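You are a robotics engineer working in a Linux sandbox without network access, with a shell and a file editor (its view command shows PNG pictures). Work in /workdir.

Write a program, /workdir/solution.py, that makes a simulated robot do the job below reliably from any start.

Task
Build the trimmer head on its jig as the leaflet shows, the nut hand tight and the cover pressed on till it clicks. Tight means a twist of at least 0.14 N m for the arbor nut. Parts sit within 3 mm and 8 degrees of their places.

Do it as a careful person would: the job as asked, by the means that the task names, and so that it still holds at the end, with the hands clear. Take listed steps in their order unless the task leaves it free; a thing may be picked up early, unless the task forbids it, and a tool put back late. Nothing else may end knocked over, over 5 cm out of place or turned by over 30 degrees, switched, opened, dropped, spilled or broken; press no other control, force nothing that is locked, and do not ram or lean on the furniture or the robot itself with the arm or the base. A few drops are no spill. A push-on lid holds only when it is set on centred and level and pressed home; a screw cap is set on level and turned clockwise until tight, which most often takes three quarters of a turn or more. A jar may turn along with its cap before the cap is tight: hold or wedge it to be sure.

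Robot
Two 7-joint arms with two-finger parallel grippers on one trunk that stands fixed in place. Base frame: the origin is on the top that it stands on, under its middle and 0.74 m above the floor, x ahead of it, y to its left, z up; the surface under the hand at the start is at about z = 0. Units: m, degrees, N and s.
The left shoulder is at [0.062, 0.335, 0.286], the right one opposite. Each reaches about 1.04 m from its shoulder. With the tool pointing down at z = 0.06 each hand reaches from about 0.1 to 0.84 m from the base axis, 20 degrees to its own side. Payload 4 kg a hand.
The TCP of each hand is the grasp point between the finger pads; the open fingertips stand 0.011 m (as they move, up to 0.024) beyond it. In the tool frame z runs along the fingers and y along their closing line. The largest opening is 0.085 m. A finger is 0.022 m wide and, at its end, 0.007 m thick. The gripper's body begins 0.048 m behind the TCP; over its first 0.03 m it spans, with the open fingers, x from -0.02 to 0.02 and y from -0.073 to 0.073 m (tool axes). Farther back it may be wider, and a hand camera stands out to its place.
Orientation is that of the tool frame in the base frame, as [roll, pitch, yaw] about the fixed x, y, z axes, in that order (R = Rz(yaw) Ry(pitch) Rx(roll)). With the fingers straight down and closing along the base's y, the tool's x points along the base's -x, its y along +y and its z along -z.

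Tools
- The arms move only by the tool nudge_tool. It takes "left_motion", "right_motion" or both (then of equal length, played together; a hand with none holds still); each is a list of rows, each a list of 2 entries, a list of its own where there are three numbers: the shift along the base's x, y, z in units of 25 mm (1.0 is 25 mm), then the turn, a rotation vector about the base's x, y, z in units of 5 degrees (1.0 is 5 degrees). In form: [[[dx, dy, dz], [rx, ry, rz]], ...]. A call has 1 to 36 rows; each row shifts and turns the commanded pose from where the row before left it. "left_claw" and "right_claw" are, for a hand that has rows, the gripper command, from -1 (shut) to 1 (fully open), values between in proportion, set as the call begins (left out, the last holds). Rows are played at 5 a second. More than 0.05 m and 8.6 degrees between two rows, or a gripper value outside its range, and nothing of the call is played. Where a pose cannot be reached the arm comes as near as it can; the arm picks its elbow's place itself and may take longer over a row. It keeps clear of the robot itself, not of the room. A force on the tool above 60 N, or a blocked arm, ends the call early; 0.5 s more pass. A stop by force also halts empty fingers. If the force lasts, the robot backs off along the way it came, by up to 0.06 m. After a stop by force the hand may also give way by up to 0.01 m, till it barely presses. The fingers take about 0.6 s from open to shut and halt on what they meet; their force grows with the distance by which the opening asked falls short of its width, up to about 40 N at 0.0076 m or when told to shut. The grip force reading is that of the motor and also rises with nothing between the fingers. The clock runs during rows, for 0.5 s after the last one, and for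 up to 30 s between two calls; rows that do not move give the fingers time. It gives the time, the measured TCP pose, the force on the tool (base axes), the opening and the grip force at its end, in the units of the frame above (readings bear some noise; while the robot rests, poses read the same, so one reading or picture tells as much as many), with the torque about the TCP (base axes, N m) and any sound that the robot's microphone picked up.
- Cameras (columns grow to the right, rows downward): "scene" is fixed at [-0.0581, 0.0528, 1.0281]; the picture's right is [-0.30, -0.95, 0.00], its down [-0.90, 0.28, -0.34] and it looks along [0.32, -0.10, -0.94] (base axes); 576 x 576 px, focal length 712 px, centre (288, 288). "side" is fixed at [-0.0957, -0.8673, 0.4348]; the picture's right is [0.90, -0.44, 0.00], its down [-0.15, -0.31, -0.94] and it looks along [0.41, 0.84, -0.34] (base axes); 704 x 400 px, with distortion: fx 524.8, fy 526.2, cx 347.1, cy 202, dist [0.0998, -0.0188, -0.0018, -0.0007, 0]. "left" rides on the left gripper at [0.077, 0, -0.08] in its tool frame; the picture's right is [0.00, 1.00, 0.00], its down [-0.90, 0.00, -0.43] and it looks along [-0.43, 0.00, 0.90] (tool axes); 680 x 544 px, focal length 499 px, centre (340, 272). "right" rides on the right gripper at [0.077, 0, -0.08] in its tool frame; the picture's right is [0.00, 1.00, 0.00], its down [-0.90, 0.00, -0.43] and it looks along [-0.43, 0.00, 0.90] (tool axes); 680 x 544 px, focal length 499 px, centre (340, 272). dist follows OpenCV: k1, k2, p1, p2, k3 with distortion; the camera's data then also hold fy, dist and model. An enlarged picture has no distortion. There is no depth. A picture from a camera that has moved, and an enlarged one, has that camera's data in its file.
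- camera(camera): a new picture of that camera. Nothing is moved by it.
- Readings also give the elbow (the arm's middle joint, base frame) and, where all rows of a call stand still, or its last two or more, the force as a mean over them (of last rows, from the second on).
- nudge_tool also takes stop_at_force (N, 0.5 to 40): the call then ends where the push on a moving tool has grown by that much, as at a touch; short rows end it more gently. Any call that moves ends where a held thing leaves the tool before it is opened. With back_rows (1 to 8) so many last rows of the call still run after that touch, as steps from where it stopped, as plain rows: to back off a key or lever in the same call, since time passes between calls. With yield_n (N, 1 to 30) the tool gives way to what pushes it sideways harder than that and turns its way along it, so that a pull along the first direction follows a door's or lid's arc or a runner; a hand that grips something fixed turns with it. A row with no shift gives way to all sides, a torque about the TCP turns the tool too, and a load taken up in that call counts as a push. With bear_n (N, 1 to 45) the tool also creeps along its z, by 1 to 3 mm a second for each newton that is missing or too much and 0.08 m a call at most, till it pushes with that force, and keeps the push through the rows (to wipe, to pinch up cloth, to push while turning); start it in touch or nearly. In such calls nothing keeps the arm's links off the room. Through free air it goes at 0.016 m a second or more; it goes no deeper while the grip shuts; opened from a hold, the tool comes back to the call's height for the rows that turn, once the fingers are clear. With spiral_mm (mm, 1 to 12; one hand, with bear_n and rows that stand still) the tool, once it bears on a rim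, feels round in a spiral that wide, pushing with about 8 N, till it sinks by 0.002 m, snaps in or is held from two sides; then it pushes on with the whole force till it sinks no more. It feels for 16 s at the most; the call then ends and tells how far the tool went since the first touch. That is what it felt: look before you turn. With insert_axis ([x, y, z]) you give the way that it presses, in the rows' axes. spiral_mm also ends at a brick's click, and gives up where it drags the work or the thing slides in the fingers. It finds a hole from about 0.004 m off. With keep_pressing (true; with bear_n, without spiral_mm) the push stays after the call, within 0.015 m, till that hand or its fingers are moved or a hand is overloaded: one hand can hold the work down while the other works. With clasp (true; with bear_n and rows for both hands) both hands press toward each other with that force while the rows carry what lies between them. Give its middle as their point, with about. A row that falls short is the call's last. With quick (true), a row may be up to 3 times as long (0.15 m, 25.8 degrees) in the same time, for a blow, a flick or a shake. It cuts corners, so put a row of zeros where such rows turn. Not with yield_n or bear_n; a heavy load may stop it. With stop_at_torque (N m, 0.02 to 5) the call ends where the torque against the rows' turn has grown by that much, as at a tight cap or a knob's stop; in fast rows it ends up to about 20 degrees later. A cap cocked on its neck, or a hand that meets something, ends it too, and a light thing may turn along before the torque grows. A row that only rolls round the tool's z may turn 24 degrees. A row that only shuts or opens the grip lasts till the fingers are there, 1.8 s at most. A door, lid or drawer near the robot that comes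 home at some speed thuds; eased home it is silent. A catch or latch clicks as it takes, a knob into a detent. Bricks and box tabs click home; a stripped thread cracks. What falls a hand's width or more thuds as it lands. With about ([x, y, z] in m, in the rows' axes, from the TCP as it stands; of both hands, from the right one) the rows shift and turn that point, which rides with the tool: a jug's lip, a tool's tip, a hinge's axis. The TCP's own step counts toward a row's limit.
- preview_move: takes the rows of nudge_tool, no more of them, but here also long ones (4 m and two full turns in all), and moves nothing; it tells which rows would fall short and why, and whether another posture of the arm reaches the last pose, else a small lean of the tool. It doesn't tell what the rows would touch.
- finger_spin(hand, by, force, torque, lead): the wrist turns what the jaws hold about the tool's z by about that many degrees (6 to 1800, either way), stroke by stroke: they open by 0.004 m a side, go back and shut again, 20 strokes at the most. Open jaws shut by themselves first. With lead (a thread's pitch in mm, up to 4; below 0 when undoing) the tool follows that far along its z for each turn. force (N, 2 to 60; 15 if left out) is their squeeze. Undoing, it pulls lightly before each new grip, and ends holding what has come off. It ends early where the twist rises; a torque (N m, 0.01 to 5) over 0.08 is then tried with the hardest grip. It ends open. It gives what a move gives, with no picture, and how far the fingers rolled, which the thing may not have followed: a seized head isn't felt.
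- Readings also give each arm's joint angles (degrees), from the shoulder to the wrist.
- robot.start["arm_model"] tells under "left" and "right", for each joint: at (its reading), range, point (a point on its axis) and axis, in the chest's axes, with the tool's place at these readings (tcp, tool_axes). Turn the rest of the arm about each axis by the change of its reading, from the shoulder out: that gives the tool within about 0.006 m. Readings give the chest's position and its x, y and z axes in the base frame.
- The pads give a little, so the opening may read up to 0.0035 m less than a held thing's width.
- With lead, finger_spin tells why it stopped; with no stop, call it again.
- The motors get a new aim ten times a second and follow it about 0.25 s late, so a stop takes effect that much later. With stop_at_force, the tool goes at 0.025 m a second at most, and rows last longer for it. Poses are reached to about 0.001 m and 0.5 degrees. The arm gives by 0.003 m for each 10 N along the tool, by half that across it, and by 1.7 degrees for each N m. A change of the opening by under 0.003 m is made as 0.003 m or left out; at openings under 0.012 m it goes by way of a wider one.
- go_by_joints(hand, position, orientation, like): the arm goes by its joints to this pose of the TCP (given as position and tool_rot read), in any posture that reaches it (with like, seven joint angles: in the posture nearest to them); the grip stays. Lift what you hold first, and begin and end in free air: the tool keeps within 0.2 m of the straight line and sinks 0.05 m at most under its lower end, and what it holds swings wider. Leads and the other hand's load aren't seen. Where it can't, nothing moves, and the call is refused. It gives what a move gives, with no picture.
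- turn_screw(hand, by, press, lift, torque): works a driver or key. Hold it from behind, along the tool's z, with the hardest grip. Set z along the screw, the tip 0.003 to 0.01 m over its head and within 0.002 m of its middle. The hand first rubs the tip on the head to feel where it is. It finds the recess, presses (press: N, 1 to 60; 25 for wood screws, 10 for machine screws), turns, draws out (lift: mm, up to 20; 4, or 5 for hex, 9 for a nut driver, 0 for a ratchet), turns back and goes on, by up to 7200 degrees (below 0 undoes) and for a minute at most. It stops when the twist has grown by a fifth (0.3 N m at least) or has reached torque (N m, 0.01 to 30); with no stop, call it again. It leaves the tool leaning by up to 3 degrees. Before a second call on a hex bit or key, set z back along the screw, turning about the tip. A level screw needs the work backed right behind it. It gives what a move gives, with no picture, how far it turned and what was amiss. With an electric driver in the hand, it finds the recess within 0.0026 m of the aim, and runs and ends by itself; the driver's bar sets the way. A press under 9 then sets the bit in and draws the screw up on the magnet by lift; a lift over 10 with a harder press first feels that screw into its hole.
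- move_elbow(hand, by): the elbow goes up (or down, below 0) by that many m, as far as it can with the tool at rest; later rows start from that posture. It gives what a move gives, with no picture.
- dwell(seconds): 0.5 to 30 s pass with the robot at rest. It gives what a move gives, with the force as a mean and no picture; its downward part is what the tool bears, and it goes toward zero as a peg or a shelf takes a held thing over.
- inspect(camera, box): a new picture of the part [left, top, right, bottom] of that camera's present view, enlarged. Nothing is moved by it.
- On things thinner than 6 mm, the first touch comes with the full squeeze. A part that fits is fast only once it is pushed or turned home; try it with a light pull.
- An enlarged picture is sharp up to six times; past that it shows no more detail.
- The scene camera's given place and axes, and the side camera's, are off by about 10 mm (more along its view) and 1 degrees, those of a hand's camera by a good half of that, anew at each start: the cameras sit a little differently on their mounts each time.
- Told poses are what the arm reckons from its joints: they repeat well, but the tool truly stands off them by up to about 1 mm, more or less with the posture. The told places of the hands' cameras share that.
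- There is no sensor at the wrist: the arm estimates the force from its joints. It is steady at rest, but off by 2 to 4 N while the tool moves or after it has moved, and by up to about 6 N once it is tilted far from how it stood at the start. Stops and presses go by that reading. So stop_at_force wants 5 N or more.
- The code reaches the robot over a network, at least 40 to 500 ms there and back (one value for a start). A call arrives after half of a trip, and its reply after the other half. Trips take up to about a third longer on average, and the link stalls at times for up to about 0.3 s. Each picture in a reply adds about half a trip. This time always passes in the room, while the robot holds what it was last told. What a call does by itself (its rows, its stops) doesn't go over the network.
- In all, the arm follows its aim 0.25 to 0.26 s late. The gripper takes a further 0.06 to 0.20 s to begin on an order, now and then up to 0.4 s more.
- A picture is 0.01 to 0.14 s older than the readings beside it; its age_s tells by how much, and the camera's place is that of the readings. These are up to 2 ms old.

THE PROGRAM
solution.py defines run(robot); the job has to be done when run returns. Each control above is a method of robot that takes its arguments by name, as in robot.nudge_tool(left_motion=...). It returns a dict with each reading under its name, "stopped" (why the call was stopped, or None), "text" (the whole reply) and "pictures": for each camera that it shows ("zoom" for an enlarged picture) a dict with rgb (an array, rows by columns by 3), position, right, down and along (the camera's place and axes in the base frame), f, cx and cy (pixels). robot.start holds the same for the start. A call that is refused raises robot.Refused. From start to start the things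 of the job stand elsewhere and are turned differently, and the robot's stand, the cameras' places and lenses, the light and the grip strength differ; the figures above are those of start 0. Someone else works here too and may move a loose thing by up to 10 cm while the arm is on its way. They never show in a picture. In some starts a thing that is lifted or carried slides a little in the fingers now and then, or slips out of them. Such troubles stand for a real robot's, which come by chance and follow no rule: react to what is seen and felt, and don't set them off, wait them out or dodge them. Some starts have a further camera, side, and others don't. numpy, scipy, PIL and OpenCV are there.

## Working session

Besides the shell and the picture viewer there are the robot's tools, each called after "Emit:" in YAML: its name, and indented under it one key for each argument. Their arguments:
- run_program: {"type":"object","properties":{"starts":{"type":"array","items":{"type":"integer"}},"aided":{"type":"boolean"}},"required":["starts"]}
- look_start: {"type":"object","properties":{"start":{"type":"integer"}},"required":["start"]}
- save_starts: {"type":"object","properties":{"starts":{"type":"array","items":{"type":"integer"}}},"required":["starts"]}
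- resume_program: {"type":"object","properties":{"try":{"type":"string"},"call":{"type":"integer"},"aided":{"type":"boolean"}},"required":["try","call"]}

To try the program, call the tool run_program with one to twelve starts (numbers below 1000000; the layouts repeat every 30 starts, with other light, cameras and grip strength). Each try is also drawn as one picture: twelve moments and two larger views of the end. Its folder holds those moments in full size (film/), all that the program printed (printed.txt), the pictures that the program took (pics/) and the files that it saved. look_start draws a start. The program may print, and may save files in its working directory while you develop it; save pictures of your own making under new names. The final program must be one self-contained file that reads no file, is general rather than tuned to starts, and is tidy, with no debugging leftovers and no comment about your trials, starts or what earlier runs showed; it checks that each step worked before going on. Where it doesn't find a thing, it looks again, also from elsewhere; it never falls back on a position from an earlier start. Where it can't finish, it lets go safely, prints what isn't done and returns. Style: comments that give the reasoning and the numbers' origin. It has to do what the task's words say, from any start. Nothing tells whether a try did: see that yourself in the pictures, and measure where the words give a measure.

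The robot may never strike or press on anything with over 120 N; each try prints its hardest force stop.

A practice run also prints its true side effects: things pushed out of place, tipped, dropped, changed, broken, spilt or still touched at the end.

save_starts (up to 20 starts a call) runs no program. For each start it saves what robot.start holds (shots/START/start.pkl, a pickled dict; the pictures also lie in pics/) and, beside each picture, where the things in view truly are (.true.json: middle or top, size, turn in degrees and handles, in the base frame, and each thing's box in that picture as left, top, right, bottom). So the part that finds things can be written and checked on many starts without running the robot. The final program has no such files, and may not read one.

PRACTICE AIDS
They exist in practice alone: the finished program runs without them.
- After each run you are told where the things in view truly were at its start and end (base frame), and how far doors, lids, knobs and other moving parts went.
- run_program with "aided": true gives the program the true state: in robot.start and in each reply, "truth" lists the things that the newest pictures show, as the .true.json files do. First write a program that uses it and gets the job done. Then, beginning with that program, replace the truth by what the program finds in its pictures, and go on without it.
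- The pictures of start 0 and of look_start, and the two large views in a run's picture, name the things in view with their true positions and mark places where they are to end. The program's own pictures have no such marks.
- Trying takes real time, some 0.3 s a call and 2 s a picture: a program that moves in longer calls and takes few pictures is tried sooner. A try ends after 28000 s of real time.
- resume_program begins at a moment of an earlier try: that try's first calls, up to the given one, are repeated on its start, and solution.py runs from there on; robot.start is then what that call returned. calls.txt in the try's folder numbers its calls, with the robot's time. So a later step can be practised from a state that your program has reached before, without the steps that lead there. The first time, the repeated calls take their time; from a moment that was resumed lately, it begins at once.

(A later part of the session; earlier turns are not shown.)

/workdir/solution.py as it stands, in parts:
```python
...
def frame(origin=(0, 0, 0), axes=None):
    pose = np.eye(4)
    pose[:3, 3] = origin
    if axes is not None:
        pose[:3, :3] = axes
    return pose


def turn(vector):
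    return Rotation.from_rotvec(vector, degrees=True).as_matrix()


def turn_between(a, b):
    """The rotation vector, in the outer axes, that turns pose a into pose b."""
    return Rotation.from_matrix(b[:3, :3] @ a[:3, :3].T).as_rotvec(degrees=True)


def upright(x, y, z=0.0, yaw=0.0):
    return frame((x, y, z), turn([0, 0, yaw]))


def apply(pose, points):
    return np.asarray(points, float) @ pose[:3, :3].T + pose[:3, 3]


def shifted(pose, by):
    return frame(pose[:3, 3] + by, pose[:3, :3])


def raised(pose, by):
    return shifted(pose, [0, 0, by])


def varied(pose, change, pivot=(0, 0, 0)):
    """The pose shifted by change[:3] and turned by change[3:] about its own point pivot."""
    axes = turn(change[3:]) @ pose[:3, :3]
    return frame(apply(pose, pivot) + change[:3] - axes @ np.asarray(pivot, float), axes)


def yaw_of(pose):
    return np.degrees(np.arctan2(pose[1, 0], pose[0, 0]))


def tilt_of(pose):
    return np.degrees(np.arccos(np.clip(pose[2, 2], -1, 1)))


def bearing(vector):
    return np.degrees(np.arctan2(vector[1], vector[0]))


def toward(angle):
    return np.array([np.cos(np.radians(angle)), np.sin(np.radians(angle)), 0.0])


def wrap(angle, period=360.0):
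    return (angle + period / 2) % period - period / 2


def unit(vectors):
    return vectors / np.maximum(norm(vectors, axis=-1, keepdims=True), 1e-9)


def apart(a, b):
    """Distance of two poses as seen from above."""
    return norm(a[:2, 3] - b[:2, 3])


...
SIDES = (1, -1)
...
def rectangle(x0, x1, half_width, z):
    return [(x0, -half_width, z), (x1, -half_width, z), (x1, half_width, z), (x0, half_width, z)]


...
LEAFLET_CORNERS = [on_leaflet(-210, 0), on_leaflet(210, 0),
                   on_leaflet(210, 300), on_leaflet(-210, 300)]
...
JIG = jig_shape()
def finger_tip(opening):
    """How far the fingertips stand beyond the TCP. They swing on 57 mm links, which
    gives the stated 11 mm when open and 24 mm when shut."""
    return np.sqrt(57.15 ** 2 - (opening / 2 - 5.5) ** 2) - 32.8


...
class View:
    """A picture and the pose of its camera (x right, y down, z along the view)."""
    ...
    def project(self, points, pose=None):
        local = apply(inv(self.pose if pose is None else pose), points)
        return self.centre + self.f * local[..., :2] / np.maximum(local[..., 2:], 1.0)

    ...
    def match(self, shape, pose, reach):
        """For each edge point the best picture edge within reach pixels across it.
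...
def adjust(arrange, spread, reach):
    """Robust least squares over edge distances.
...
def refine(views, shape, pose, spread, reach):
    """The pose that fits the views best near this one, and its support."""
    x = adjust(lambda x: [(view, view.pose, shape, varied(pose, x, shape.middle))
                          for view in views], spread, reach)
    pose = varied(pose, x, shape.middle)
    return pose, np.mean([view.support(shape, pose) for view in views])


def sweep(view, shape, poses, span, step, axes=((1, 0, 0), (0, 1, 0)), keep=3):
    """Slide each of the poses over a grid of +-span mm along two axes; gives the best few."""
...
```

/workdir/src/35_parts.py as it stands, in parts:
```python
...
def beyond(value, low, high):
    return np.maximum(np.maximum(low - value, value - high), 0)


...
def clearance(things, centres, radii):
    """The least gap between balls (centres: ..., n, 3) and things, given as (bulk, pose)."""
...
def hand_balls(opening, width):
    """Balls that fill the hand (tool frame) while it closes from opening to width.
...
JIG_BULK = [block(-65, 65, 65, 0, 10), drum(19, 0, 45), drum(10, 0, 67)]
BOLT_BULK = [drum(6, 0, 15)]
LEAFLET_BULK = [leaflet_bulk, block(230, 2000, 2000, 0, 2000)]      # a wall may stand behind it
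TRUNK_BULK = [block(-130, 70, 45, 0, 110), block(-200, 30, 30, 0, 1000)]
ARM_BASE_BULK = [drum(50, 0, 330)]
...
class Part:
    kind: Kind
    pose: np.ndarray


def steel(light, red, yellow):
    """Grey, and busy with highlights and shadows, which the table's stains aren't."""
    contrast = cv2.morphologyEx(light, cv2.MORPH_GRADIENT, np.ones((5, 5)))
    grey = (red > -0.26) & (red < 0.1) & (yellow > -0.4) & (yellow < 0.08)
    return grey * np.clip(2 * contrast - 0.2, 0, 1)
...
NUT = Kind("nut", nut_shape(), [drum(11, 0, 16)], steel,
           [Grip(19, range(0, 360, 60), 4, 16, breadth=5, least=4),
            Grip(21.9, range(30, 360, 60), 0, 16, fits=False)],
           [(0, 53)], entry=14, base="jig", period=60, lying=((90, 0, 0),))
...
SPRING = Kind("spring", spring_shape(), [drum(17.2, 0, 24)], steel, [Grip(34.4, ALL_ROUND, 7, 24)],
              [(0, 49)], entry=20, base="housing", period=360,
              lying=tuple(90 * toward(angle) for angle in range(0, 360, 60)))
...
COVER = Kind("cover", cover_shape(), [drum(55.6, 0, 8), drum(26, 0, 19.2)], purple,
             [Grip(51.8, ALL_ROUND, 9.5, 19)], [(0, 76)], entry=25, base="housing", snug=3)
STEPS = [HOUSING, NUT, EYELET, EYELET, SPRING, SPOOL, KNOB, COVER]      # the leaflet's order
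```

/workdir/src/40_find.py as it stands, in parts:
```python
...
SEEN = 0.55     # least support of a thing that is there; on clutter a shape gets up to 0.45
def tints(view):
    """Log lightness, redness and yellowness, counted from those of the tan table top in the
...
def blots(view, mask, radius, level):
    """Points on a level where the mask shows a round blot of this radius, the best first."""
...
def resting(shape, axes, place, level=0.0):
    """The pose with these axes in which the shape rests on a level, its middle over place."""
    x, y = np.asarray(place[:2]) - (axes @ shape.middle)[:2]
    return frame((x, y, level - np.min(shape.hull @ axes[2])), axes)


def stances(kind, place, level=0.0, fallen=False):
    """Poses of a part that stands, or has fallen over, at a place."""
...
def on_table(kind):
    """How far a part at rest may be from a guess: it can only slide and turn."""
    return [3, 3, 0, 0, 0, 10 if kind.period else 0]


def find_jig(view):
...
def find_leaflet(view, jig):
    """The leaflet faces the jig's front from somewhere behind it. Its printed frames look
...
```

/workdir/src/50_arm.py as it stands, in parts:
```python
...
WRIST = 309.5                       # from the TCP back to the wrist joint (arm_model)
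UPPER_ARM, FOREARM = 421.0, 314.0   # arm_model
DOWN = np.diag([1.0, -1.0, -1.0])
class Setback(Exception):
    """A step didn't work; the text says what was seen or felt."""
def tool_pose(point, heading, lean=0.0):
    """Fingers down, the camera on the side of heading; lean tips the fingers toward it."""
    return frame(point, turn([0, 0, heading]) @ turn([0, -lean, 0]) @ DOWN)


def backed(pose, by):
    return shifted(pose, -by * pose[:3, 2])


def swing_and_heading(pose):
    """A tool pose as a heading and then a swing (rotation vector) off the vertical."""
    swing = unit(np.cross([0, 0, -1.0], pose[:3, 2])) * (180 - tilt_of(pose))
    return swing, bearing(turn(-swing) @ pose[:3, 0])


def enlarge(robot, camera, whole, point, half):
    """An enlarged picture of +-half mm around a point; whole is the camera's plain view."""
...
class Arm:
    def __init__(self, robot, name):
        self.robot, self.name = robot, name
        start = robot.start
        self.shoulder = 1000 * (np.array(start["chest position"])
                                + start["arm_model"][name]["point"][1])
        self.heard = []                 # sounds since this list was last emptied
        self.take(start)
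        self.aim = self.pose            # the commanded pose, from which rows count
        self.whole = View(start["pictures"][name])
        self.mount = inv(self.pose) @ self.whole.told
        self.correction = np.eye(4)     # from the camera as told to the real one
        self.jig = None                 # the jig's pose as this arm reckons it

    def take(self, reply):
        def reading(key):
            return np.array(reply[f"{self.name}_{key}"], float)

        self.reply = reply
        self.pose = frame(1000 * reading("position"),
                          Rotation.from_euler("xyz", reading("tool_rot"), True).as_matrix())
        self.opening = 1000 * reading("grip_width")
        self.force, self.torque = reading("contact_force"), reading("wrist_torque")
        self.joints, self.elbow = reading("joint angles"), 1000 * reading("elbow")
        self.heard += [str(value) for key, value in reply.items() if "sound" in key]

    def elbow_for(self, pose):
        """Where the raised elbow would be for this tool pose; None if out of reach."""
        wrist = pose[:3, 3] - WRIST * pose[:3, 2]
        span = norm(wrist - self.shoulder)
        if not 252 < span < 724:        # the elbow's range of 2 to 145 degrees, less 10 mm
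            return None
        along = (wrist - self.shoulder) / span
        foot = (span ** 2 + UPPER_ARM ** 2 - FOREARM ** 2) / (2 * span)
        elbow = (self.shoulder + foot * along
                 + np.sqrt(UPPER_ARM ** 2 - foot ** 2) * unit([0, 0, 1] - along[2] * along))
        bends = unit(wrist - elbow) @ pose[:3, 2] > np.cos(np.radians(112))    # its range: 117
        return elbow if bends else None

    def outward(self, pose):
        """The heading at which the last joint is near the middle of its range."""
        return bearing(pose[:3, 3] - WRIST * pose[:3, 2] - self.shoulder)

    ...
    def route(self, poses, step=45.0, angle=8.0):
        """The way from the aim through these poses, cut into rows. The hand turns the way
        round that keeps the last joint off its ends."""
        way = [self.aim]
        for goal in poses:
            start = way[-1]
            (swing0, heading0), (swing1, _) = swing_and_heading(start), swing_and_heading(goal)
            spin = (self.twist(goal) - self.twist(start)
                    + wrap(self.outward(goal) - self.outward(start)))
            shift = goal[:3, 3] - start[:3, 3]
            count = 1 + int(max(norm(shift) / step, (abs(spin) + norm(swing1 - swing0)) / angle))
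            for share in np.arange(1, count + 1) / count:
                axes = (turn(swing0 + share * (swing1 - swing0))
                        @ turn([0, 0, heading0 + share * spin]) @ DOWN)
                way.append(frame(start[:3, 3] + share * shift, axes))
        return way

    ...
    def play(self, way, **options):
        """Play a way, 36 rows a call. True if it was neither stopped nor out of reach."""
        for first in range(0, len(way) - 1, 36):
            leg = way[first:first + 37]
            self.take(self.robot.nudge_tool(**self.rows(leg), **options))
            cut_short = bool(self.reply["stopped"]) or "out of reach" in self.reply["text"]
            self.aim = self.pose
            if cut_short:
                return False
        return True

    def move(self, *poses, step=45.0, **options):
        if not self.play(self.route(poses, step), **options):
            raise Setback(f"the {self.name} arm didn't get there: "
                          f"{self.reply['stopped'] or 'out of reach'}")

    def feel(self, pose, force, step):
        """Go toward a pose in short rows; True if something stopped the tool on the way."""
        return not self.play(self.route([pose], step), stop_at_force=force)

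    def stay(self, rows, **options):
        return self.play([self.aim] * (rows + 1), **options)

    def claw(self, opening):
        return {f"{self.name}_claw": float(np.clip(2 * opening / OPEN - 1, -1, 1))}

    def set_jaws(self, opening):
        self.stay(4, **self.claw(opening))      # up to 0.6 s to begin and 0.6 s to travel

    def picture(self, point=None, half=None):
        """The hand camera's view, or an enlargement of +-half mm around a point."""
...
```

```bash
cd /workdir && cat >> src/40_find.py <<'E'
def identify(view, kind, point, level):
    """How a part of this kind would rest at a blot, and the support for that."""
    span = max(8, kind.shape.radius / 2)
    pose, support = best_fit(view, kind.shape, stances(kind, point, level), span, on_table(kind))
    if kind.lying and support < 0.85:
        other, rival = best_fit(view, kind.shape, stances(kind, point, level, fallen=True),
                                span, on_table(kind))
        if rival - 0.05 > support:      # more poses were tried, so chance favours it
            return other, rival - 0.05
    return pose, support


class Bench:
    """What is known to stand where."""

    def __init__(self, shoulders):
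        self.robot_bulk = [(TRUNK_BULK, frame())]
        self.robot_bulk += [(ARM_BASE_BULK, upright(*shoulder[:2])) for shoulder in shoulders]
        self.jig = self.leaflet = None
        self.loose, self.fitted = [], []
        self.table = []     # places where something stood, so that there is table between them

    def fixtures(self):
        things = self.robot_bulk + [(part.kind.bulk, part.pose) for part in self.fitted]
        if self.jig is not None:
            things.append((JIG_BULK, self.jig))
            things += [(BOLT_BULK, self.jig @ upright(54 * a, 54 * b)) for a in SIDES for b in SIDES]
        if self.leaflet is not None:
            things.append((LEAFLET_BULK, self.leaflet))
        return things

    def obstacles(self, but=None):
        return self.fixtures() + [(part.kind.bulk, part.pose)
                                  for part in self.loose if part is not but]

    def still_to_fit(self, kind):
        return STEPS[len(self.fitted):].count(kind)

    def free_seats(self, kind):
        seats = [self.jig @ upright(0, y, z) for y, z in kind.seats]
        return [seat for seat in seats if not any(
            part.kind is kind and apart(part.pose, seat) < 10 for part in self.fitted)]

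    def in_sight(self, view, points):
        """Which points no fixture hides; this also rules out the leaflet's pictures of parts."""
        rays = unit(view.pose[:3, 3] - points)
        on_rays = points[:, None] + np.arange(0, 500, 5)[:, None] * rays[:, None]
        return clearance(self.fixtures(), on_rays, 0) > 1

    def scan(self, view, kinds, closer=None, level=0.0):
        """Note the parts of these kinds that rest on a level in the view, and give them.
        closer(point, half) gives an enlarged view where the camera is far away."""
        planes, sightings = tints(view), []
        for kind in kinds:
            shape, wanted = kind.shape, self.still_to_fit(kind)
            points = blots(view, kind.colour(*planes), shape.radius, level + shape.height / 2)
            for point in points[self.in_sight(view, points + shape.middle)][:wanted + 3]:
                near = closer(point, 1.5 * shape.radius + 10) if closer else view
                pose, support = identify(near, kind, point, level)
                sightings.append((support, Part(kind, pose)))
                wanted -= support > SEEN + 0.05
                if not wanted:
                    break
        found = []
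        for support, part in sorted(sightings, key=lambda sighting: -sighting[0]):
            enough = sum(other.kind is part.kind for other in found) >= self.still_to_fit(part.kind)
            taken = any(norm(middle_of(other) - middle_of(part)) < other.kind.shape.radius
                        for other in found)
            # From afar a hint will do, since a hand camera looks again before any grip.
            if support > (SEEN - 0.12 if closer else SEEN) and not enough and not taken:
                found.append(part)
        self.note(found)
        return found

    def note(self, found):
        """New sightings replace the nearest earlier ones of their kind."""
        earlier = self.loose
        for part in found:
            same = [other for other in earlier if other.kind is part.kind]
            count = len(same) + sum(other.kind is part.kind for other in found)
            if same:
                nearest = min(same, key=lambda other: apart(other.pose, part.pose))
                if count > self.still_to_fit(part.kind) or apart(nearest.pose, part.pose) < 25:
                    earlier.remove(nearest)
        self.loose = earlier + found


E
python3 - <<'E'
s=open('/workdir/src/35_parts.py').read()
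s=s.replace('''    pose: np.ndarray

''','''    pose: np.ndarray


def middle_of(part):
    return apply(part.pose, part.kind.shape.middle)

''',1)
open('/workdir/src/35_parts.py','w').write(s)
s=open('/workdir/src/50_arm.py').read()
s=s.replace('''        self.aim = self.pose            # the commanded pose, from which rows count
''','').replace('''        self.jig = None                 # the jig's pose as this arm reckons it
''','').replace('''        self.heard += [str(value) for key, value in reply.items() if "sound" in key]''','''        self.heard += str(reply.get("heard") or "")''').replace('''        self.heard = []                 # sounds since this list was last emptied''','''        self.heard = ""                 # sounds since this was last emptied''')
s=s.replace('''            cut_short = bool(self.reply["stopped"]) or "out of reach" in self.reply["text"]
            self.aim = self.pose
            if cut_short:
''','''            if self.reply["stopped"] or "out of reach" in self.reply["text"]:
''').replace('self.aim','self.pose').replace('from the aim through','from the tool through')
s=s.replace('''        self.force, self.torque = reading("contact_force"), reading("wrist_torque")
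        self.joints, self.elbow = reading("joint angles"), 1000 * reading("elbow")
''','''        self.force = reading("contact_force")
''')
a=s.index('    def elbow_for'); b=s.index('    def outward')
s=s[:a]+'''    def strain(self, pose):
        """How awkward a tool pose is: 0 if easy, 10 to 30 near a limit, inf if out of reach."""
        wrist = pose[:3, 3] - WRIST * pose[:3, 2]
        span, twist = norm(wrist - self.shoulder), abs(self.twist(pose))
        if not 252 < span < 724 or twist > 160:     # the elbow bends by 2 to 145 degrees
            return np.inf
        along = (wrist - self.shoulder) / span
        foot = (span ** 2 + UPPER_ARM ** 2 - FOREARM ** 2) / (2 * span)
        elbow = (self.shoulder + foot * along
                 + np.sqrt(UPPER_ARM ** 2 - foot ** 2) * unit([0, 0, 1] - along[2] * along))
        if unit(wrist - elbow) @ pose[:3, 2] < np.cos(np.radians(112)):     # the wrist: by 117
            return np.inf
        return beyond(span, 340, 670) / 4 + beyond(twist, 0, 100) / 6 + twist / 100

'''+s[b:]
open('/workdir/src/50_arm.py','w').write(s)
E
cat > src/60_plan.py <<'E'
# ---------------------------------------------------------------------------
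# Planning grasps and ways.
# ---------------------------------------------------------------------------

STAND_OFF = 90.0    # from this far back along the fingers the camera sees a part's neighbours
MOST_LEAN = 52.0    # beyond this the palm comes near the table
TABLE = ([lambda x, y, z: z], frame())


@dataclass
class Grasp:
    cost: float
    arm: Arm
    part: Part
    grip: Grip
    opening: float
    hold: np.ndarray    # the part's pose in the tool's frame
    fits: bool          # it can be fitted as it is held
    stands: bool        # it can be stood on the table as it is held

    def tool_for(self, pose):
        return pose @ inv(self.hold)


def best_bite(part, grip, heading, lean, others):
    """How deep, how far off their middle and how wide open the pads best take a part from
    one direction: (cost, the tool's pose in the part's frame, opening, fits, stands)."""
    axes = tool_pose((0, 0, 0), heading, lean)[:3, :3]
    height = grip.high - grip.low
    depth, shift = (a.ravel() for a in np.meshgrid(height / 2 - np.arange(0, height, 1.0),
                                                   [0, -3, 3, -6, 6, -9, 9] if lean else [0]))
    origins = ([0, 0, grip.low + height / 2] + grip.offset * axes[:, 1]
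               + np.outer(depth - finger_tip(grip.width), axes[:, 2]) + np.outer(shift, axes[:, 0]))
    face = np.array([aside * toward(heading) + [0, 0, up]
                     for aside in np.linspace(-grip.breadth, grip.breadth, 5)
                     for up in np.linspace(-0.48 * height, 0.48 * height, 20)]) @ axes
    covered = height * np.mean((abs(face[:, 0] - shift[:, None]) < 10.5)
                               & (face[:, 2] < depth[:, None]), axis=1)
    origins, shift, covered = (a[covered >= grip.least] for a in (origins, shift, covered))
    fits, bites = grip.fits and lean == 0, []
    for gap in (8, 4) if len(origins) else ():
        centres, radii = hand_balls(grip.width + 2 * gap, grip.width)
        local = origins[:, None] + centres @ axes.T
        world = apply(part.pose, local)
        room = clearance(others, world, radii)
        free = (room > 1.4) & (clearance([TABLE, (part.kind.bulk, part.pose)], world, radii) > 0.9)
        stands = (clearance([TABLE], local, radii) > 0.5) & (abs(lean) < MOST_LEAN)
        cost = (2 * beyond(covered, min(height, 12), 99) + abs(shift) / 2 + (8 - gap)
                + 4 * beyond(room, 7, np.inf) + (0 if fits else np.where(stands, 100, 300)))
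        if free.any():
            i = np.where(free, cost, np.inf).argmin()
            bites.append((cost[i], frame(origins[i], axes), grip.width + 2 * gap, fits, stands[i]))
    return min(bites, key=lambda bite: bite[0], default=None)


def grasps(bench, arms, part):
    """All ways to take a part that are in reach and touch nothing else, the best first."""
    kind, others, found = part.kind, bench.obstacles(but=part), []
    end_for_end = frame(2 * kind.shape.middle, turn([0, 180, 0]))
    ends = [np.eye(4), end_for_end] if kind.lying and tilt_of(part.pose) > 40 else [np.eye(4)]
    for end, grip, lean in itertools.product(ends, kind.grips, range(-90, 91, 15)):
        seen_as = Part(kind, part.pose @ end)
        for heading in grip.headings:
            direction = seen_as.pose @ tool_pose((0, 0, 0), heading, lean)
            tilt, slope = 180 - tilt_of(direction), abs(direction[2, 1])
            bite = tilt < MOST_LEAN and slope < 0.5 and best_bite(seen_as, grip, heading, lean, others)
            if not bite:
                continue
            cost, tool, opening, fits, stands = bite
            for arm in arms:
                strain = max(arm.strain(backed(seen_as.pose @ tool, by)) for by in (0, STAND_OFF))
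                if np.isfinite(strain):
                    found.append(Grasp(cost + strain + tilt / 3 + 40 * slope, arm, seen_as, grip,
                                       opening, inv(tool), fits, stands))
    return found


def load_balls(grasp):
    """The hand's balls together with the outline of the part that it holds."""
    centres, radii = hand_balls(grasp.grip.width, grasp.grip.width)
    hull = apply(grasp.hold, grasp.part.kind.shape.hull[::3])
    return np.vstack([centres, hull]), np.append(radii, np.zeros(len(hull)))


def room_along(things, poses, balls):
    return clearance(things, np.array([apply(pose, balls[0]) for pose in poses]), balls[1])


def at_height(pose, z):
    return raised(pose, max(0.0, z - pose[2, 3]))


def clear_ways(bench, arm, goal, balls, low_first=False):
    """Ways to a pose on which the balls pass everything by 12 mm, the lowest first: the less
    a part is lifted, the less harm is done if it slips."""
    things, start = bench.obstacles() + [TABLE], arm.pose
    margin = min(12, *(room_along(things, [start, goal], balls) - 1))
    ways = []
    if low_first:
        back = unit((start[:3, 3] - goal[:3, 3]) * [1, 1, 0])
        for short in range(50, int(min(apart(start, goal), 220)), 25):
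            beside = shifted(goal, short * back)
            ways.append([raised(beside, start[2, 3] - goal[2, 3]), beside, goal])
    else:
        ways.append([goal])
    top = max(start[2, 3], goal[2, 3])
    for z in (top, top + 40, max(top, 220), max(top, 330)):
        ways.append([at_height(start, z), at_height(goal, z), goal])
    for z in (max(top, 160), max(top, 330)):    # by way of the open room before the trunk
        via = tool_pose((380, 0, z), arm.outward(upright(380, 0)))
        ways.append([at_height(start, z), via, at_height(goal, z), goal])
        ways.append([via, goal])
    for way in ways:
        poses = arm.route(way, step=15)
        if room_along(things, poses, balls).min() >= margin:
            yield way


def parking_spots(bench, grasp):
    """Poses on open table in which the held part can be set down, the best first."""
    kind, arm = grasp.part.kind, grasp.arm
    held = arm.pose @ grasp.hold
    table = cv2.convexHull(np.array(bench.table, np.float32))
    (x0, y0), (x1, y1) = table.min(0)[0], table.max(0)[0]
    things, balls, spots = bench.obstacles(), hand_balls(grasp.opening, grasp.grip.width), []
    axes = np.eye(3) if grasp.stands else level_axes(kind, held)
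    for x, y in itertools.product(np.arange(x0, x1, 30.0), np.arange(y0, y1, 30.0)):
        room = clearance(things, np.array([[x, y, 10], [x, y, 60]]), kind.shape.radius)
        strain = arm.strain(tool_pose((x, y, 40), arm.outward(upright(x, y))))
        if room < 15 or strain > 20 or cv2.pointPolygonTest(table, (x, y), True) < 0:
            continue
        for yaw in range(0, 360, 30):
            pose = resting(kind.shape, turn([0, 0, yaw]) @ axes, (x, y))
            tool = grasp.tool_for(pose)
            cost = (strain + beyond(room, 50, np.inf) + apart(pose, held) / 20
                    + max(arm.strain(tool), arm.strain(backed(tool, STAND_OFF)))
                    + norm(turn_between(arm.pose, tool)) / 15)
            if np.isfinite(cost):
                spots.append((cost, pose))
    for _, pose in sorted(spots, key=lambda spot: spot[0]):
        tool = grasp.tool_for(pose)
        if room_along(things, [backed(tool, by) for by in (0, 30, 60)], balls).min() > 12:
            yield pose


def level_axes(kind, pose):
    """The nearest axes in which a part lies flat on a table."""
    if tilt_of(pose) < 45 or not kind.lying:
        return np.eye(3)
    side = bearing(pose[2])
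    if kind.period < 360:       # a face must be at the bottom
        faces = [bearing(turn(vector)[2]) + n * kind.period for vector in kind.lying for n in range(6)]
        side = min(faces, key=lambda face: abs(wrap(face - side)))
    return turn(90 * toward(side - 90))


E
cat > src/70_job.py <<'E'
# ---------------------------------------------------------------------------
# The job.
# ---------------------------------------------------------------------------

TOUCH = 6.0         # N; the force reading is off by up to 4 N while the arm moves
THREAD = 7.3        # the nut drops over the stud to this far above its seat
PITCH = 1.25        # M10 fine thread
TIGHT = 0.25        # N m; the 0.14 asked for, and 0.1 for the error of the arm's estimate


class Job:
    def __init__(self, robot):
        self.robot = robot
        self.arms = [Arm(robot, "left"), Arm(robot, "right")]
        self.bench = Bench([arm.shoulder for arm in self.arms])
        self.scene_correction = np.eye(4)
        self.arm = None         # the one that is at work; the other is parked
        self.held = None        # the Grasp of what it holds

    # Moving about

    def park(self, arm, out_of_view=False):
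        """Ahead of its own shoulder and above the leaflet; or drawn in, if the scene camera
        hangs over that place and is to be used."""
        pose = tool_pose(arm.shoulder * [1, 1, 0] + [440, 0, 440], 0)
        if out_of_view and apart(pose, View(self.robot.start["pictures"]["scene"]).pose) < 400:
            pose = tool_pose(arm.shoulder * [1, 1, 0] + [240, 0, 220], 0)
        if norm(arm.pose[:3, 3] - pose[:3, 3]) < 10:
            return
        if self.bench.leaflet is None:
            arm.move(at_height(arm.pose, 340), at_height(pose, 340), pose)
        elif not self.travel(arm, pose):
            raise Setback(f"the {arm.name} arm has no clear way back")

    def switch_to(self, arm):
        for other in self.arms:
            if other is not arm:
                self.park(other)
        self.arm = arm

    def travel(self, arm, goal, then=(), low_first=False, **options):
        """Go to a pose by a clear way, provided that the arm can follow on through then."""
        balls = load_balls(self.held) if self.held else hand_balls(arm.opening, 0)
        for way in itertools.islice(clear_ways(self.bench, arm, goal, balls, low_first), 8):
            if arm.can_follow([*way, *then]):
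                arm.move(*way, step=25 if self.held else 45, **options)
                return True
        return False

    # Looking

    def scene_view(self):
        for arm in sorted(self.arms, key=lambda arm: arm is not self.arm):
            self.park(arm, out_of_view=True)
        return View(self.robot.camera(camera="scene")["pictures"]["scene"], self.scene_correction)

    def overhead_views(self, height):
        """Hand camera views of the table, place by place."""
        for arm in self.arms:
            side = np.sign(arm.shoulder[1])
            for x, y in ((400, 0), (400, 220), (650, 220), (650, 0), (180, -150)):
                self.switch_to(arm)
                pose = tool_pose((x, side * y, height), 0)
                if self.travel(arm, tool_pose(pose[:3, 3], arm.outward(pose), 15)):
                    yield arm.picture()

    def survey(self, kinds):
        view = self.scene_view()

        def closer(point, half):
            return View(enlarge(self.robot, "scene", view, point, half), self.scene_correction)
        self.bench.scan(view, kinds, closer)

    def kinds_left(self):
        return list(dict.fromkeys(STEPS[len(self.bench.fitted):]))

    def get_bearings(self):
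        """Find jig, leaflet and parts, and bring all cameras into line on the jig."""
        bench, scene = self.bench, self.scene_view()
        for view in itertools.chain([scene], self.overhead_views(360)):     # over the leaflet
            bench.jig = find_jig(view)
            if bench.jig is not None:
                break
        else:
            raise Setback("the jig is nowhere to be seen")
        bench.leaflet = find_leaflet(scene, bench.jig)
        first_seen = bench.jig
        for arm in self.arms:
            self.calibrate(arm)
        if view is scene:
            error = frame(bench.jig[:3, 3] - first_seen[:3, 3])
            self.scene_correction = inv(scene.told) @ error @ scene.told
            bench.leaflet = error @ bench.leaflet
        self.survey(self.kinds_left())
        bench.table += [part.pose[:2, 3] for part in bench.loose]
        bench.table += list(apply(bench.leaflet, LEAFLET_CORNERS[:2])[:, :2])

    def calibrate(self, arm):
        """See the jig from all sides, and solve for its pose together with the camera's true
        place on the hand, which is told some 5 mm and 0.6 degrees off."""
        self.switch_to(arm)
        jig, sightings = self.bench.jig, []
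        middle = jig[:3, 3] + [0, 0, 20]
        for heading, lean, distance in ((-120, 0, 120), (-40, 15, 110), (40, -15, 170),
                                        (120, 0, 120), (80, 10, 140), (0, 0, 160)):
            pose = backed(tool_pose(middle, arm.outward(jig) + heading, lean), distance)
            if len(sightings) < 4 and self.travel(arm, pose):
                view = arm.picture(middle, 100)
                guesses = [varied(jig, np.array([0, 0, z, 0, 0, yaw]))
                           for z in (-6, 0, 6) for yaw in range(-6, 7, 2)]
                seen, support = best_fit(view, JIG, guesses, 40, [4, 4, 6, 1, 1, 3])
                if support > SEEN:
                    sightings.append((view, seen))
        if len(sightings) < 3:
            raise Setback(f"the {arm.name} camera doesn't make out the jig")

        marks = [*rectangle(-65, 65, 65, 10), (0, 0, 67)]
        spread = np.array([6, 6, 6, 1, 1, 1, 30, 30, 10])

        def unpack(x):
            return varied(np.eye(4), x[:6]), jig @ upright(x[6], x[7], 0, x[8])

        def misses(x):
            correction, pose = unpack(x)
            return np.append([apply(view.told @ correction @ inv(view.pose) @ seen, marks)
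                              - apply(pose, marks) for view, seen in sightings], 0.3 * x / spread)

        def arrange(x):
            correction, pose = unpack(rough + x)
            return [(view, view.told @ correction, JIG, pose) for view, _ in sightings]

        rough = least_squares(misses, np.zeros(9)).x
        arm.correction, self.bench.jig = unpack(rough + adjust(arrange, spread, 1.0))

    def close_up(self, kind, pose, margin):
        return self.arm.picture(apply(pose, kind.shape.middle), 1.2 * kind.shape.radius + margin)

    def search(self, kind):
        """The known loose parts of a kind; if there are none, look for them."""
        def known():
            return [part for part in self.bench.loose if part.kind is kind]

        if not known():
            self.survey([kind])
        if not known():
            for view in self.overhead_views(200):
                self.bench.scan(view, self.kinds_left())
                if known():
                    break
            else:
                raise Setback(f"the {kind.name} is nowhere to be seen")
        return known()

    # Taking

    def stand_off(self, parts):
        """Bring a hand in line with the best grasp of one of the parts, STAND_OFF short of it."""
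        options = [(grasp, part) for part in parts for grasp in grasps(self.bench, self.arms, part)]

        def effort(option):
            grasp = option[0]
            pose = backed(grasp.tool_for(grasp.part.pose), STAND_OFF)
            return grasp.cost + min(6, apart(pose, grasp.arm.pose) / 20
                                    + norm(turn_between(pose, grasp.arm.pose)) / 20)

        for _ in range(min(len(options), 25)):
            grasp, part = options.pop(int(np.argmin([effort(option) for option in options])))
            tool, arm = grasp.tool_for(grasp.part.pose), grasp.arm
            way_in = [backed(tool, by) for by in np.arange(0, STAND_OFF + 1, 6)]
            balls = hand_balls(grasp.opening, grasp.grip.width)
            if room_along(self.bench.obstacles(but=part), way_in, balls).min() > 1.4:
                self.switch_to(arm)
                if self.travel(arm, way_in[-1], then=[tool], **arm.claw(grasp.opening)):
                    return grasp, part
            for other, _ in options:    # what is much like it will hardly do better
                if other.arm is arm and norm(turn_between(other.tool_for(other.part.pose), tool)) < 35:
                    other.cost += 15
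        raise Setback(f"no hand can get at the {parts[0].kind.name}")

    def approach(self, kind):
        """Stand off a part of this kind until a look from there finds it where the grasp was
        planned for, as someone may have moved it or its neighbours."""
        for _ in range(8):
            grasp, part = self.stand_off(self.search(kind))
            found = self.bench.scan(self.arm.picture(), self.kinds_left())
            if part in self.bench.loose:    # not seen again
                self.bench.loose.remove(part)
            for seen in found:
                if seen.kind is kind and self.still_good(grasp, part, seen):
                    return grasp, seen
        raise Setback(f"the {kind.name} is never where it was last seen")

    def still_good(self, grasp, part, seen):
        """Carry a grasp over to a new sighting of its part, if that has hardly moved."""
        kind = part.kind
        shift = middle_of(seen) - middle_of(part)
        if tilt_of(part.pose) < 1 and tilt_of(seen.pose) < 1:
            spin = [0, 0, wrap(yaw_of(seen.pose) - yaw_of(part.pose), kind.period or 1e-3)]
        else:
            spin = turn_between(part.pose, seen.pose)
        pose = varied(grasp.part.pose, np.append(shift, spin), kind.shape.middle)
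        hold = grasp.hold
        if kind is SPRING and tilt_of(pose) < 1:    # round to the fingers, if not to the eye
            hold, spin = hold @ upright(0, 0, 0, spin[2]), [0, 0, 0]
        way_in = [backed(pose @ inv(hold), by) for by in np.arange(0, STAND_OFF, 6)]
        room = room_along(self.bench.obstacles(but=seen), way_in,
                          hand_balls(grasp.opening, grasp.grip.width)).min()
        if norm(shift) > 12 or norm(spin) > 12 or room < min(5, 0.5 + norm(shift)):
            return False
        grasp.part.pose, grasp.hold = pose, hold
        return True

    def take(self, kind):
        grasp, part = self.approach(kind)
        arm, shape, pose = grasp.arm, kind.shape, grasp.part.pose
        # A last look with the fingertips 6 mm short of the part.
        short = finger_tip(grasp.grip.width) - apply(grasp.hold, shape.hull)[:, 2].min() + 6
        arm.move(backed(grasp.tool_for(pose), np.clip(short, 10, STAND_OFF)))
        pose, support = best_fit(self.close_up(kind, pose, 8), shape, [pose], 3, on_table(kind))
        if support < SEEN:
            raise Setback(f"the {kind.name} is no longer under the hand")
        arm.settle(backed(grasp.tool_for(pose), np.clip(short, 10, STAND_OFF)), 1.0)
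        if arm.feel(grasp.tool_for(pose), TOUCH + 3, 5):
            raise Setback(f"the hand met something on its way down to the {kind.name}")
        arm.settle(grasp.tool_for(pose), 0.8)
        arm.set_jaws(0)
        if abs(arm.opening - grasp.grip.width) > 3.5:
            raise Setback(f"the fingers shut to {arm.opening:.0f} mm, which isn't the {kind.name}")
        self.bench.loose.remove(part)
        grasp.hold = inv(arm.pose) @ pose
        self.held = grasp
        arm.move(backed(arm.pose, 10), raised(backed(arm.pose, 30), 25), step=10)

    def look_at_load(self):
        """Measure how the part sits in the fingers; it may have slid or swung between the pads."""
        grasp, arm = self.held, self.arm
        kind, shape = grasp.part.kind, grasp.part.kind.shape
        if abs(arm.opening - grasp.grip.width) > 3.5:
            raise Setback(f"the {kind.name} has left the fingers")
        view = self.close_up(kind, arm.pose @ grasp.hold, 14)
        tool = view.told @ inv(arm.mount)
        spread = [1, 1, 1, 2, 2, 2 if kind.period else 0]
        pose, support = refine([view], shape, tool @ grasp.hold, spread, 1.5)
        if support < 0.75:
            swung = [varied(tool @ grasp.hold, np.append(slid * tool[:3, 2], angle * tool[:3, 1]),
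                            shape.middle) for angle in range(-30, 31, 5) for slid in (0, 5, 10)]
            for guess in sweep(view, shape, swung, 7, 0.5, axes=tool[:3, :2].T, keep=5):
                other, rival = refine([view], shape, guess, 2 * np.array(spread), 1.5)
                if rival > support + 0.03:
                    pose, support = other, rival
        if support < SEEN - 0.1:
            raise Setback(f"the {kind.name} can't be made out between the fingers")
        grasp.hold = inv(tool) @ pose
        return view

    def let_go(self):
        """Open, and back off in one long row, which also takes up any push that was on."""
        arm, grasp = self.arm, self.held
        self.held = None
        arm.set_jaws(grasp.grip.width + 10)
        arm.move(backed(arm.pose, 44))

    def set_aside(self):
        """Set the held part down on open table, upright if the grasp allows it."""
        grasp, arm = self.held, self.arm
        self.look_at_load()
        for pose in itertools.islice(parking_spots(self.bench, grasp), 0, 60, 4):
            tool = grasp.tool_for(pose)
            if self.travel(arm, raised(tool, 45), then=[tool, backed(tool, 45)]):
                break
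        else:
            raise Setback(f"there is no free spot for the {grasp.part.kind.name}")
        self.look_at_load()
        arm.move(raised(grasp.tool_for(pose), 6), step=15)
        arm.feel(raised(grasp.tool_for(pose), -1), TOUCH, 2)
        self.let_go()
        self.bench.loose.append(Part(grasp.part.kind, pose))

    # Fitting

    def line_up(self, seat):
        """Measure the held part and what it goes onto from one spot, so that the arm's own
        errors cancel. Gives the seat as the arm reckons it there."""
        bench, kind = self.bench, self.held.part.kind
        views = [self.look_at_load(), self.arm.picture()]
        base = next((part for part in bench.fitted if part.kind.name == kind.base), None)
        shape, guess = (base.kind.shape, base.pose) if base else (JIG, bench.jig)
        for view in views:
            view.screens.append((kind.shape, self.arm.pose @ self.held.hold))
            view.screens += [(part.kind.shape, part.pose) for part in bench.fitted
                             if part is not base]
        seen, support = refine(views, shape, guess, [1, 1, 0, 0, 0, kind.keyed], 1.5)
        if support < SEEN - 0.1:
            seen = guess
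        yaw = wrap(yaw_of(seen) - yaw_of(bench.jig), 180) if kind.keyed else 0
        return upright(*seen[:2, 3], 0, yaw_of(bench.jig) + yaw) @ inv(bench.jig) @ seat

    def fit(self):
        grasp, arm = self.held, self.arm
        kind = grasp.part.kind
        self.look_at_load()
        seats = [seat @ upright(0, 0, 0, yaw) for seat in self.bench.free_seats(kind)
                 for yaw in range(0, 360, 180 if kind.keyed else 15)]
        seats.sort(key=lambda seat: arm.strain(grasp.tool_for(seat)) + apart(seat, arm.pose) / 50
                   + norm(turn_between(arm.pose, grasp.tool_for(seat))) / 20)
        for nominal in seats[:8]:
            goal = grasp.tool_for(nominal)
            if self.travel(arm, raised(goal, kind.entry + 14), then=[goal], low_first=True):
                break
        else:
            raise Setback(f"there is no clear way to the jig with the {kind.name}")
        for _ in range(3):
            seat = self.line_up(nominal)
            arm.settle(raised(grasp.tool_for(seat), kind.entry + 3), 0.55)
            if self.screw_on(seat) if kind is NUT else self.push_home(seat):
                break
            arm.move(raised(arm.pose, 30))
            arm.move(raised(grasp.tool_for(seat), kind.entry + 14))
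        else:
            raise Setback(f"the {kind.name} doesn't go home")
        self.let_go()
        self.check_seated(kind, seat)

    def gap_to(self, seat):
        return (self.arm.pose @ self.held.hold)[2, 3] - seat[2, 3]

    def lower(self, seat, free_to):
        """Lower the part till it is free_to above its seat, feeling round for the way in if it
        stands on an edge sooner. True if it got there."""
        arm, kind = self.arm, self.held.part.kind
        arm.feel(raised(self.held.tool_for(seat), -1), TOUCH, 2)
        if self.gap_to(seat) > free_to + 1.5:
            arm.stay(3, bear_n=10, spiral_mm=3, insert_axis=[0, 0, -1])
        if abs(arm.opening - self.held.grip.width) > 3.5:
            raise Setback(f"the {kind.name} has left the fingers")
        return self.gap_to(seat) < free_to + 2

    def push_home(self, seat):
        """Push no harder than it takes: the cover till it clicks, the rest down to the seat."""
        arm, kind = self.arm, self.held.part.kind
        arm.heard = ""
        if not self.lower(seat, kind.snug):
            return False
        for force in (12, 25, 35, 45):
            arm.stay(7, bear_n=force)
            if kind is COVER:
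                if "snap" in arm.heard or "click" in arm.heard:
                    return True
            elif force >= kind.press and self.gap_to(seat) < 1.5:
                return True
        return False

    def screw_on(self, seat):
        arm = self.arm
        if not self.lower(seat, THREAD):
            return False
        for _ in range(3):
            arm.take(self.robot.finger_spin(hand=arm.name, by=1800, lead=PITCH, torque=TIGHT))
            if "torque" in (arm.reply["stopped"] or ""):
                return True
        raise Setback("the nut turns but doesn't get tight")

    def check_seated(self, kind, seat):
        bench = self.bench
        view = self.close_up(kind, seat, 10)
        view.screens += [(part.kind.shape, part.pose) for part in bench.fitted]
        guesses = [seat] if kind.keyed else stances(kind, seat[:2, 3], seat[2, 3])
        pose, support = best_fit(view, kind.shape, guesses, 3, [1, 1, 1, 2, 2, 5 * bool(kind.period)])
        off = norm(pose[:3, 3] - seat[:3, 3])
        if support < SEEN or off > 2.5 or tilt_of(pose) > 5:
            raise Setback(f"the {kind.name} isn't seen in its seat")
        bench.fitted.append(Part(kind, upright(*pose[:2, 3], seat[2, 3], yaw_of(pose))))

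    def add(self, kind):
        for _ in range(4):
            self.take(kind)
            if self.held.fits:
                self.fit()
                return
            self.set_aside()
        raise Setback(f"the {kind.name} can't be gripped the way it goes in")

    def recover(self):
        arm = self.arm
        if self.held and abs(arm.opening - self.held.grip.width) < 3.5:
            self.set_aside()
        else:
            self.held = None
            arm.set_jaws(arm.opening + 8)
            arm.move(backed(arm.pose, 44))

    def build(self):
        self.get_bearings()
        for kind in STEPS:
            for _ in range(4):
                try:
                    self.add(kind)
                    break
                except Setback as setback:
                    print(f"Trying again: {setback}.")
                    self.recover()
            else:
                raise Setback(f"the {kind.name} couldn't be fitted")


def run(robot):
    job = Job(robot)
    try:
        job.build()
    except Setback as setback:
        left = ", ".join(kind.name for kind in STEPS[len(job.bench.fitted):])
        print(f"Stopped, as {setback}. Not fitted: {left}.")
    else:
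        job.park(job.arm)
        print("The trimmer head is built.")
E
python3 - <<'E'
s=open('/workdir/src/50_arm.py').read()
s=s.replace('''    def feel(self''','''    def settle(self, pose, within):
        """Aims are taken in whole millimetres, so go again where the first comes out badly."""
        for _ in range(3):
            if (np.abs(pose[:3, 3] - self.pose[:3, 3]).max() > within
                    or norm(turn_between(pose, self.pose)) > 0.7):
                self.move(pose, step=10)

    def feel(self''')
open('/workdir/src/50_arm.py','w').write(s)
E
cat > dev/debug.py <<'E'


# ---- development only ----
import time as _time, traceback as _tb
np.set_printoptions(precision=1, suppress=True, linewidth=200)
_N = [0]; _JOB = [None]
def _log(*a):
    with open('log.txt', 'a') as f: print(' '.join(' '.join(str(x) for x in a).split()), file=f)
def _P6(p): return np.r_[p[:3, 3], Rotation.from_matrix(p[:3, :3]).as_euler('ZYX', True)[::-1]] if tilt_of(p) < 80 or tilt_of(p) > 100 else np.r_[p[:3,3], p[:3,2], p[2,:2]]
def _name(sh): return next((k.name for k in STEPS if k.shape is sh), 'jig')
def _draw(v, items, name):
    im = (255 * (v.rgb[:, :, ::-1] / 255.) ** .7).astype(np.uint8).copy()
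    for sh, pose in items:
        P, _, Q, d = v.match(sh, pose, 3); px = v.project(apply(pose, P))
        for p, dd in zip(px, d): cv2.circle(im, tuple(int(round(a * 16)) for a in p), 18, (0, 255, 0) if dd < 2 else (0, 0, 255), -1, cv2.LINE_AA, 4)
    _N[0] += 1; cv2.imwrite(f'd{_N[0]:03d}_{name}.jpg', im); return f'#{_N[0]}'
def _caller(n=3): return _tb.extract_stack()[-n].name
_best_fit = best_fit
def best_fit(view, shape, poses, *a, **k):
    p, s = _best_fit(view, shape, poses, *a, **k); c = _caller()
    if c not in ('identify', 'find_jig', 'calibrate'): _log('  fit', c, _name(shape), _P6(p), f'{s:.2f}', _draw(view, [(shape, p)], c + '_' + _name(shape)))
    elif c == 'calibrate' and s < .65: _log('  fit', c, f'{s:.2f}', _draw(view, [(shape, p)], c))
    return p, s
_identify = identify; _ID = []
def identify(view, kind, point, level):
    p, s = _identify(view, kind, point, level); _ID.append(f'{kind.name[:3]}{"F" * (tilt_of(p) > 40)}({p[0,3]:.0f},{p[1,3]:.0f}){s:.2f}') if s > .4 else 0; return p, s
_scan = Bench.scan
def scan(self, view, kinds, *a, **k):
    _ID.clear(); t = _time.process_time(); f = _scan(self, view, kinds, *a, **k)
    _log('  scan', *_ID, '->', [p.kind.name[:3] for p in f], f'{_time.process_time() - t:.1f}s', _draw(view, [(p.kind.shape, p.pose) for p in f], 'scan')); return f
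Bench.scan = scan
_take = Arm.take
def take(self, reply):
    _take(self, reply)
    st = [f.name for f in _tb.extract_stack() if f.name not in ('take', 'play', 'wrapped')][-2:]
    extra = {k[:22]: str(v)[:150] for k, v in reply.items() if not k.startswith(('left', 'right', 'chest', 'stopped in', 'arm_model')) and k not in ('text', 'pictures', 'truth', 'time_s') and v}
    if 'changed by as much' in extra.get('stopped', ''): extra['stopped'] = 'touch'
    if 'out of reach' in reply['text']: extra['reach'] = [l[:200] for l in reply['text'].split('\n') if 'out of reach' in l]
    _log('.', self.name[0], reply['time_s'], '/'.join(st), self.pose[:3, 3], 'h%.0f t%.0f' % (swing_and_heading(self.pose)[1], 180 - tilt_of(self.pose)), 'F', self.force.round(), f'w{self.opening:.1f}', extra or '')
Arm.take = take
_cf = Arm.can_follow
def can_follow(self, poses):
    pm = self.robot.preview_move; out = []
    class R:
        Refused = self.robot.Refused
        def preview_move(s, **k): r = pm(**k); out.append(r['text']); return r
    rb, self.robot = self.robot, R()
    try: ok = _cf(self, poses)
    finally: self.robot = rb
    if not ok: _log('  no way', self.name[0], len(poses), poses[-1][:3, 3].round(), 'h%.0f t%.0f' % (swing_and_heading(poses[-1])[1], 180 - tilt_of(poses[-1])), (out or ['refused'])[0][:230])
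    return ok
Arm.can_follow = can_follow
def _after(name, f):
    g = getattr(Job, name)
    def wrapped(self, *a, **k):
        try: r = g(self, *a, **k)
        except Setback as e: _log('SETBACK', name, e); raise
        f(self, r, *a); return r
    setattr(Job, name, wrapped)
_after('calibrate', lambda j, r, arm: _log('cal', arm.name, _P6(arm.correction), _P6(j.bench.jig)))
_after('stand_off', lambda j, r, parts: _log('grasp', r[0].part.kind.name, r[0].arm.name, f'cost {r[0].cost:.0f} open {r[0].opening:.0f}', 'fits' * bool(r[0].fits), 'stands' * bool(r[0].stands), r[0].hold[:3, 3]))
_after('look_at_load', lambda j, v: _log('  load', _P6(frame(axes=DOWN) @ j.held.hold), '%.2f' % v.support(j.held.part.kind.shape, v.told @ inv(j.arm.mount) @ j.held.hold), _draw(v, [(j.held.part.kind.shape, v.told @ inv(j.arm.mount) @ j.held.hold)], 'load')))
_after('line_up', lambda j, r, seat: _log('  seat', _P6(inv(seat) @ r)))
_after('lower', lambda j, r, seat, f: _log('  lowered', r, f'gap {j.gap_to(seat):.1f}', (j.arm.pose @ j.held.hold)[:2, 3] - seat[:2, 3]))
_after('add', lambda j, r, kind: _log('FITTED', kind.name))
E
cat > build.sh <<'E'
#!/bin/sh
cd /workdir; if [ "$1" = final ]; then cat src/*.py > solution.py; else cat src/*.py dev/debug.py $1 > solution.py; fi; python3 -m py_compile solution.py
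E
chmod +x build.sh; ./build.sh; python3 -m pyflakes solution.py 2>&1 | head
```

```text
python3.13: No module named pyflakes
```

Emit:
run_program:
  starts: [26]

```text
start 26: the program crashed; ended at 18 s after 6 calls; force stops 0; side effects: none; picture: runs/019_start26/film.png
truly, at the start (base frame, m): head housing middle [0.405, 0.192, 0.018], turned -28.0 degrees; line eyelet middle [0.38, 0.058, 0.008], turned 47.0 degrees; line eyelet middle [0.211, -0.222, 0.008], turned 74.0 degrees; head spring middle [0.158, 0.094, 0.012], turned 90.0 degrees; wound spool middle [0.323, -0.089, 0.018], turned 12.0 degrees; bump knob middle [0.27, 0.149, 0.014], turned 5.0 degrees; arbor nut middle [0.288, 0.24, 0.008], turned -133.0 degrees; head cover middle [0.519, -0.173, 0.01], turned 100.0 degrees; leaflet middle [0.597, 0.127, 0.133], turned -91.0 degrees
truly, at the end (base frame, m): head housing middle [0.405, 0.192, 0.018], turned -28.0 degrees; line eyelet middle [0.38, 0.058, 0.008], turned 47.0 degrees; line eyelet middle [0.211, -0.222, 0.008], turned 74.0 degrees; head spring middle [0.158, 0.094, 0.012], turned 90.0 degrees; wound spool middle [0.323, -0.089, 0.018], turned 12.0 degrees; bump knob middle [0.27, 0.149, 0.014], turned 5.0 degrees; arbor nut middle [0.288, 0.24, 0.008], turned -133.0 degrees; head cover middle [0.519, -0.173, 0.01], turned 100.0 degrees; leaflet middle [0.597, 0.127, 0.133], turned -91.0 degrees
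Traceback (most recent call last):
  File "solution.py", line 1546, in run
    job.build()
    ~~~~~~~~~^^
  File "solution.py", line 1530, in build
    self.get_bearings()
    ~~~~~~~~~~~~~~~~~^^
  File "solution.py", line 1226, in get_bearings
    self.calibrate(arm)
    ~~~~~~~~~~~~~~^^^^^
  File "solution.py", line 1608, in wrapped
    try: r = g(self, *a, **k)
             ~^^^^^^^^^^^^^^^
  File "solution.py", line 1245, in calibrate
    view = arm.picture(middle, 100)
  File "solution.py", line 978, in picture
    view.screens = [(fingers_shape(self.opening), view.told @ inv(self.mount))]
                     ~~~~~~~~~~~~~^^^^^^^^^^^^^^
  File "solution.py", line 325, in fingers_shape
    return Shape(opening / 2 + 45, 0, [], solid)
  File "solution.py", line 136, in __init__
    outline = edges or contour(np.array([1000.0, 0, 0]))
                       ~~~~~~~^^^^^^^^^^^^^^^^^^^^^^^^^^
TypeError: 'NoneType' object is not callable
```

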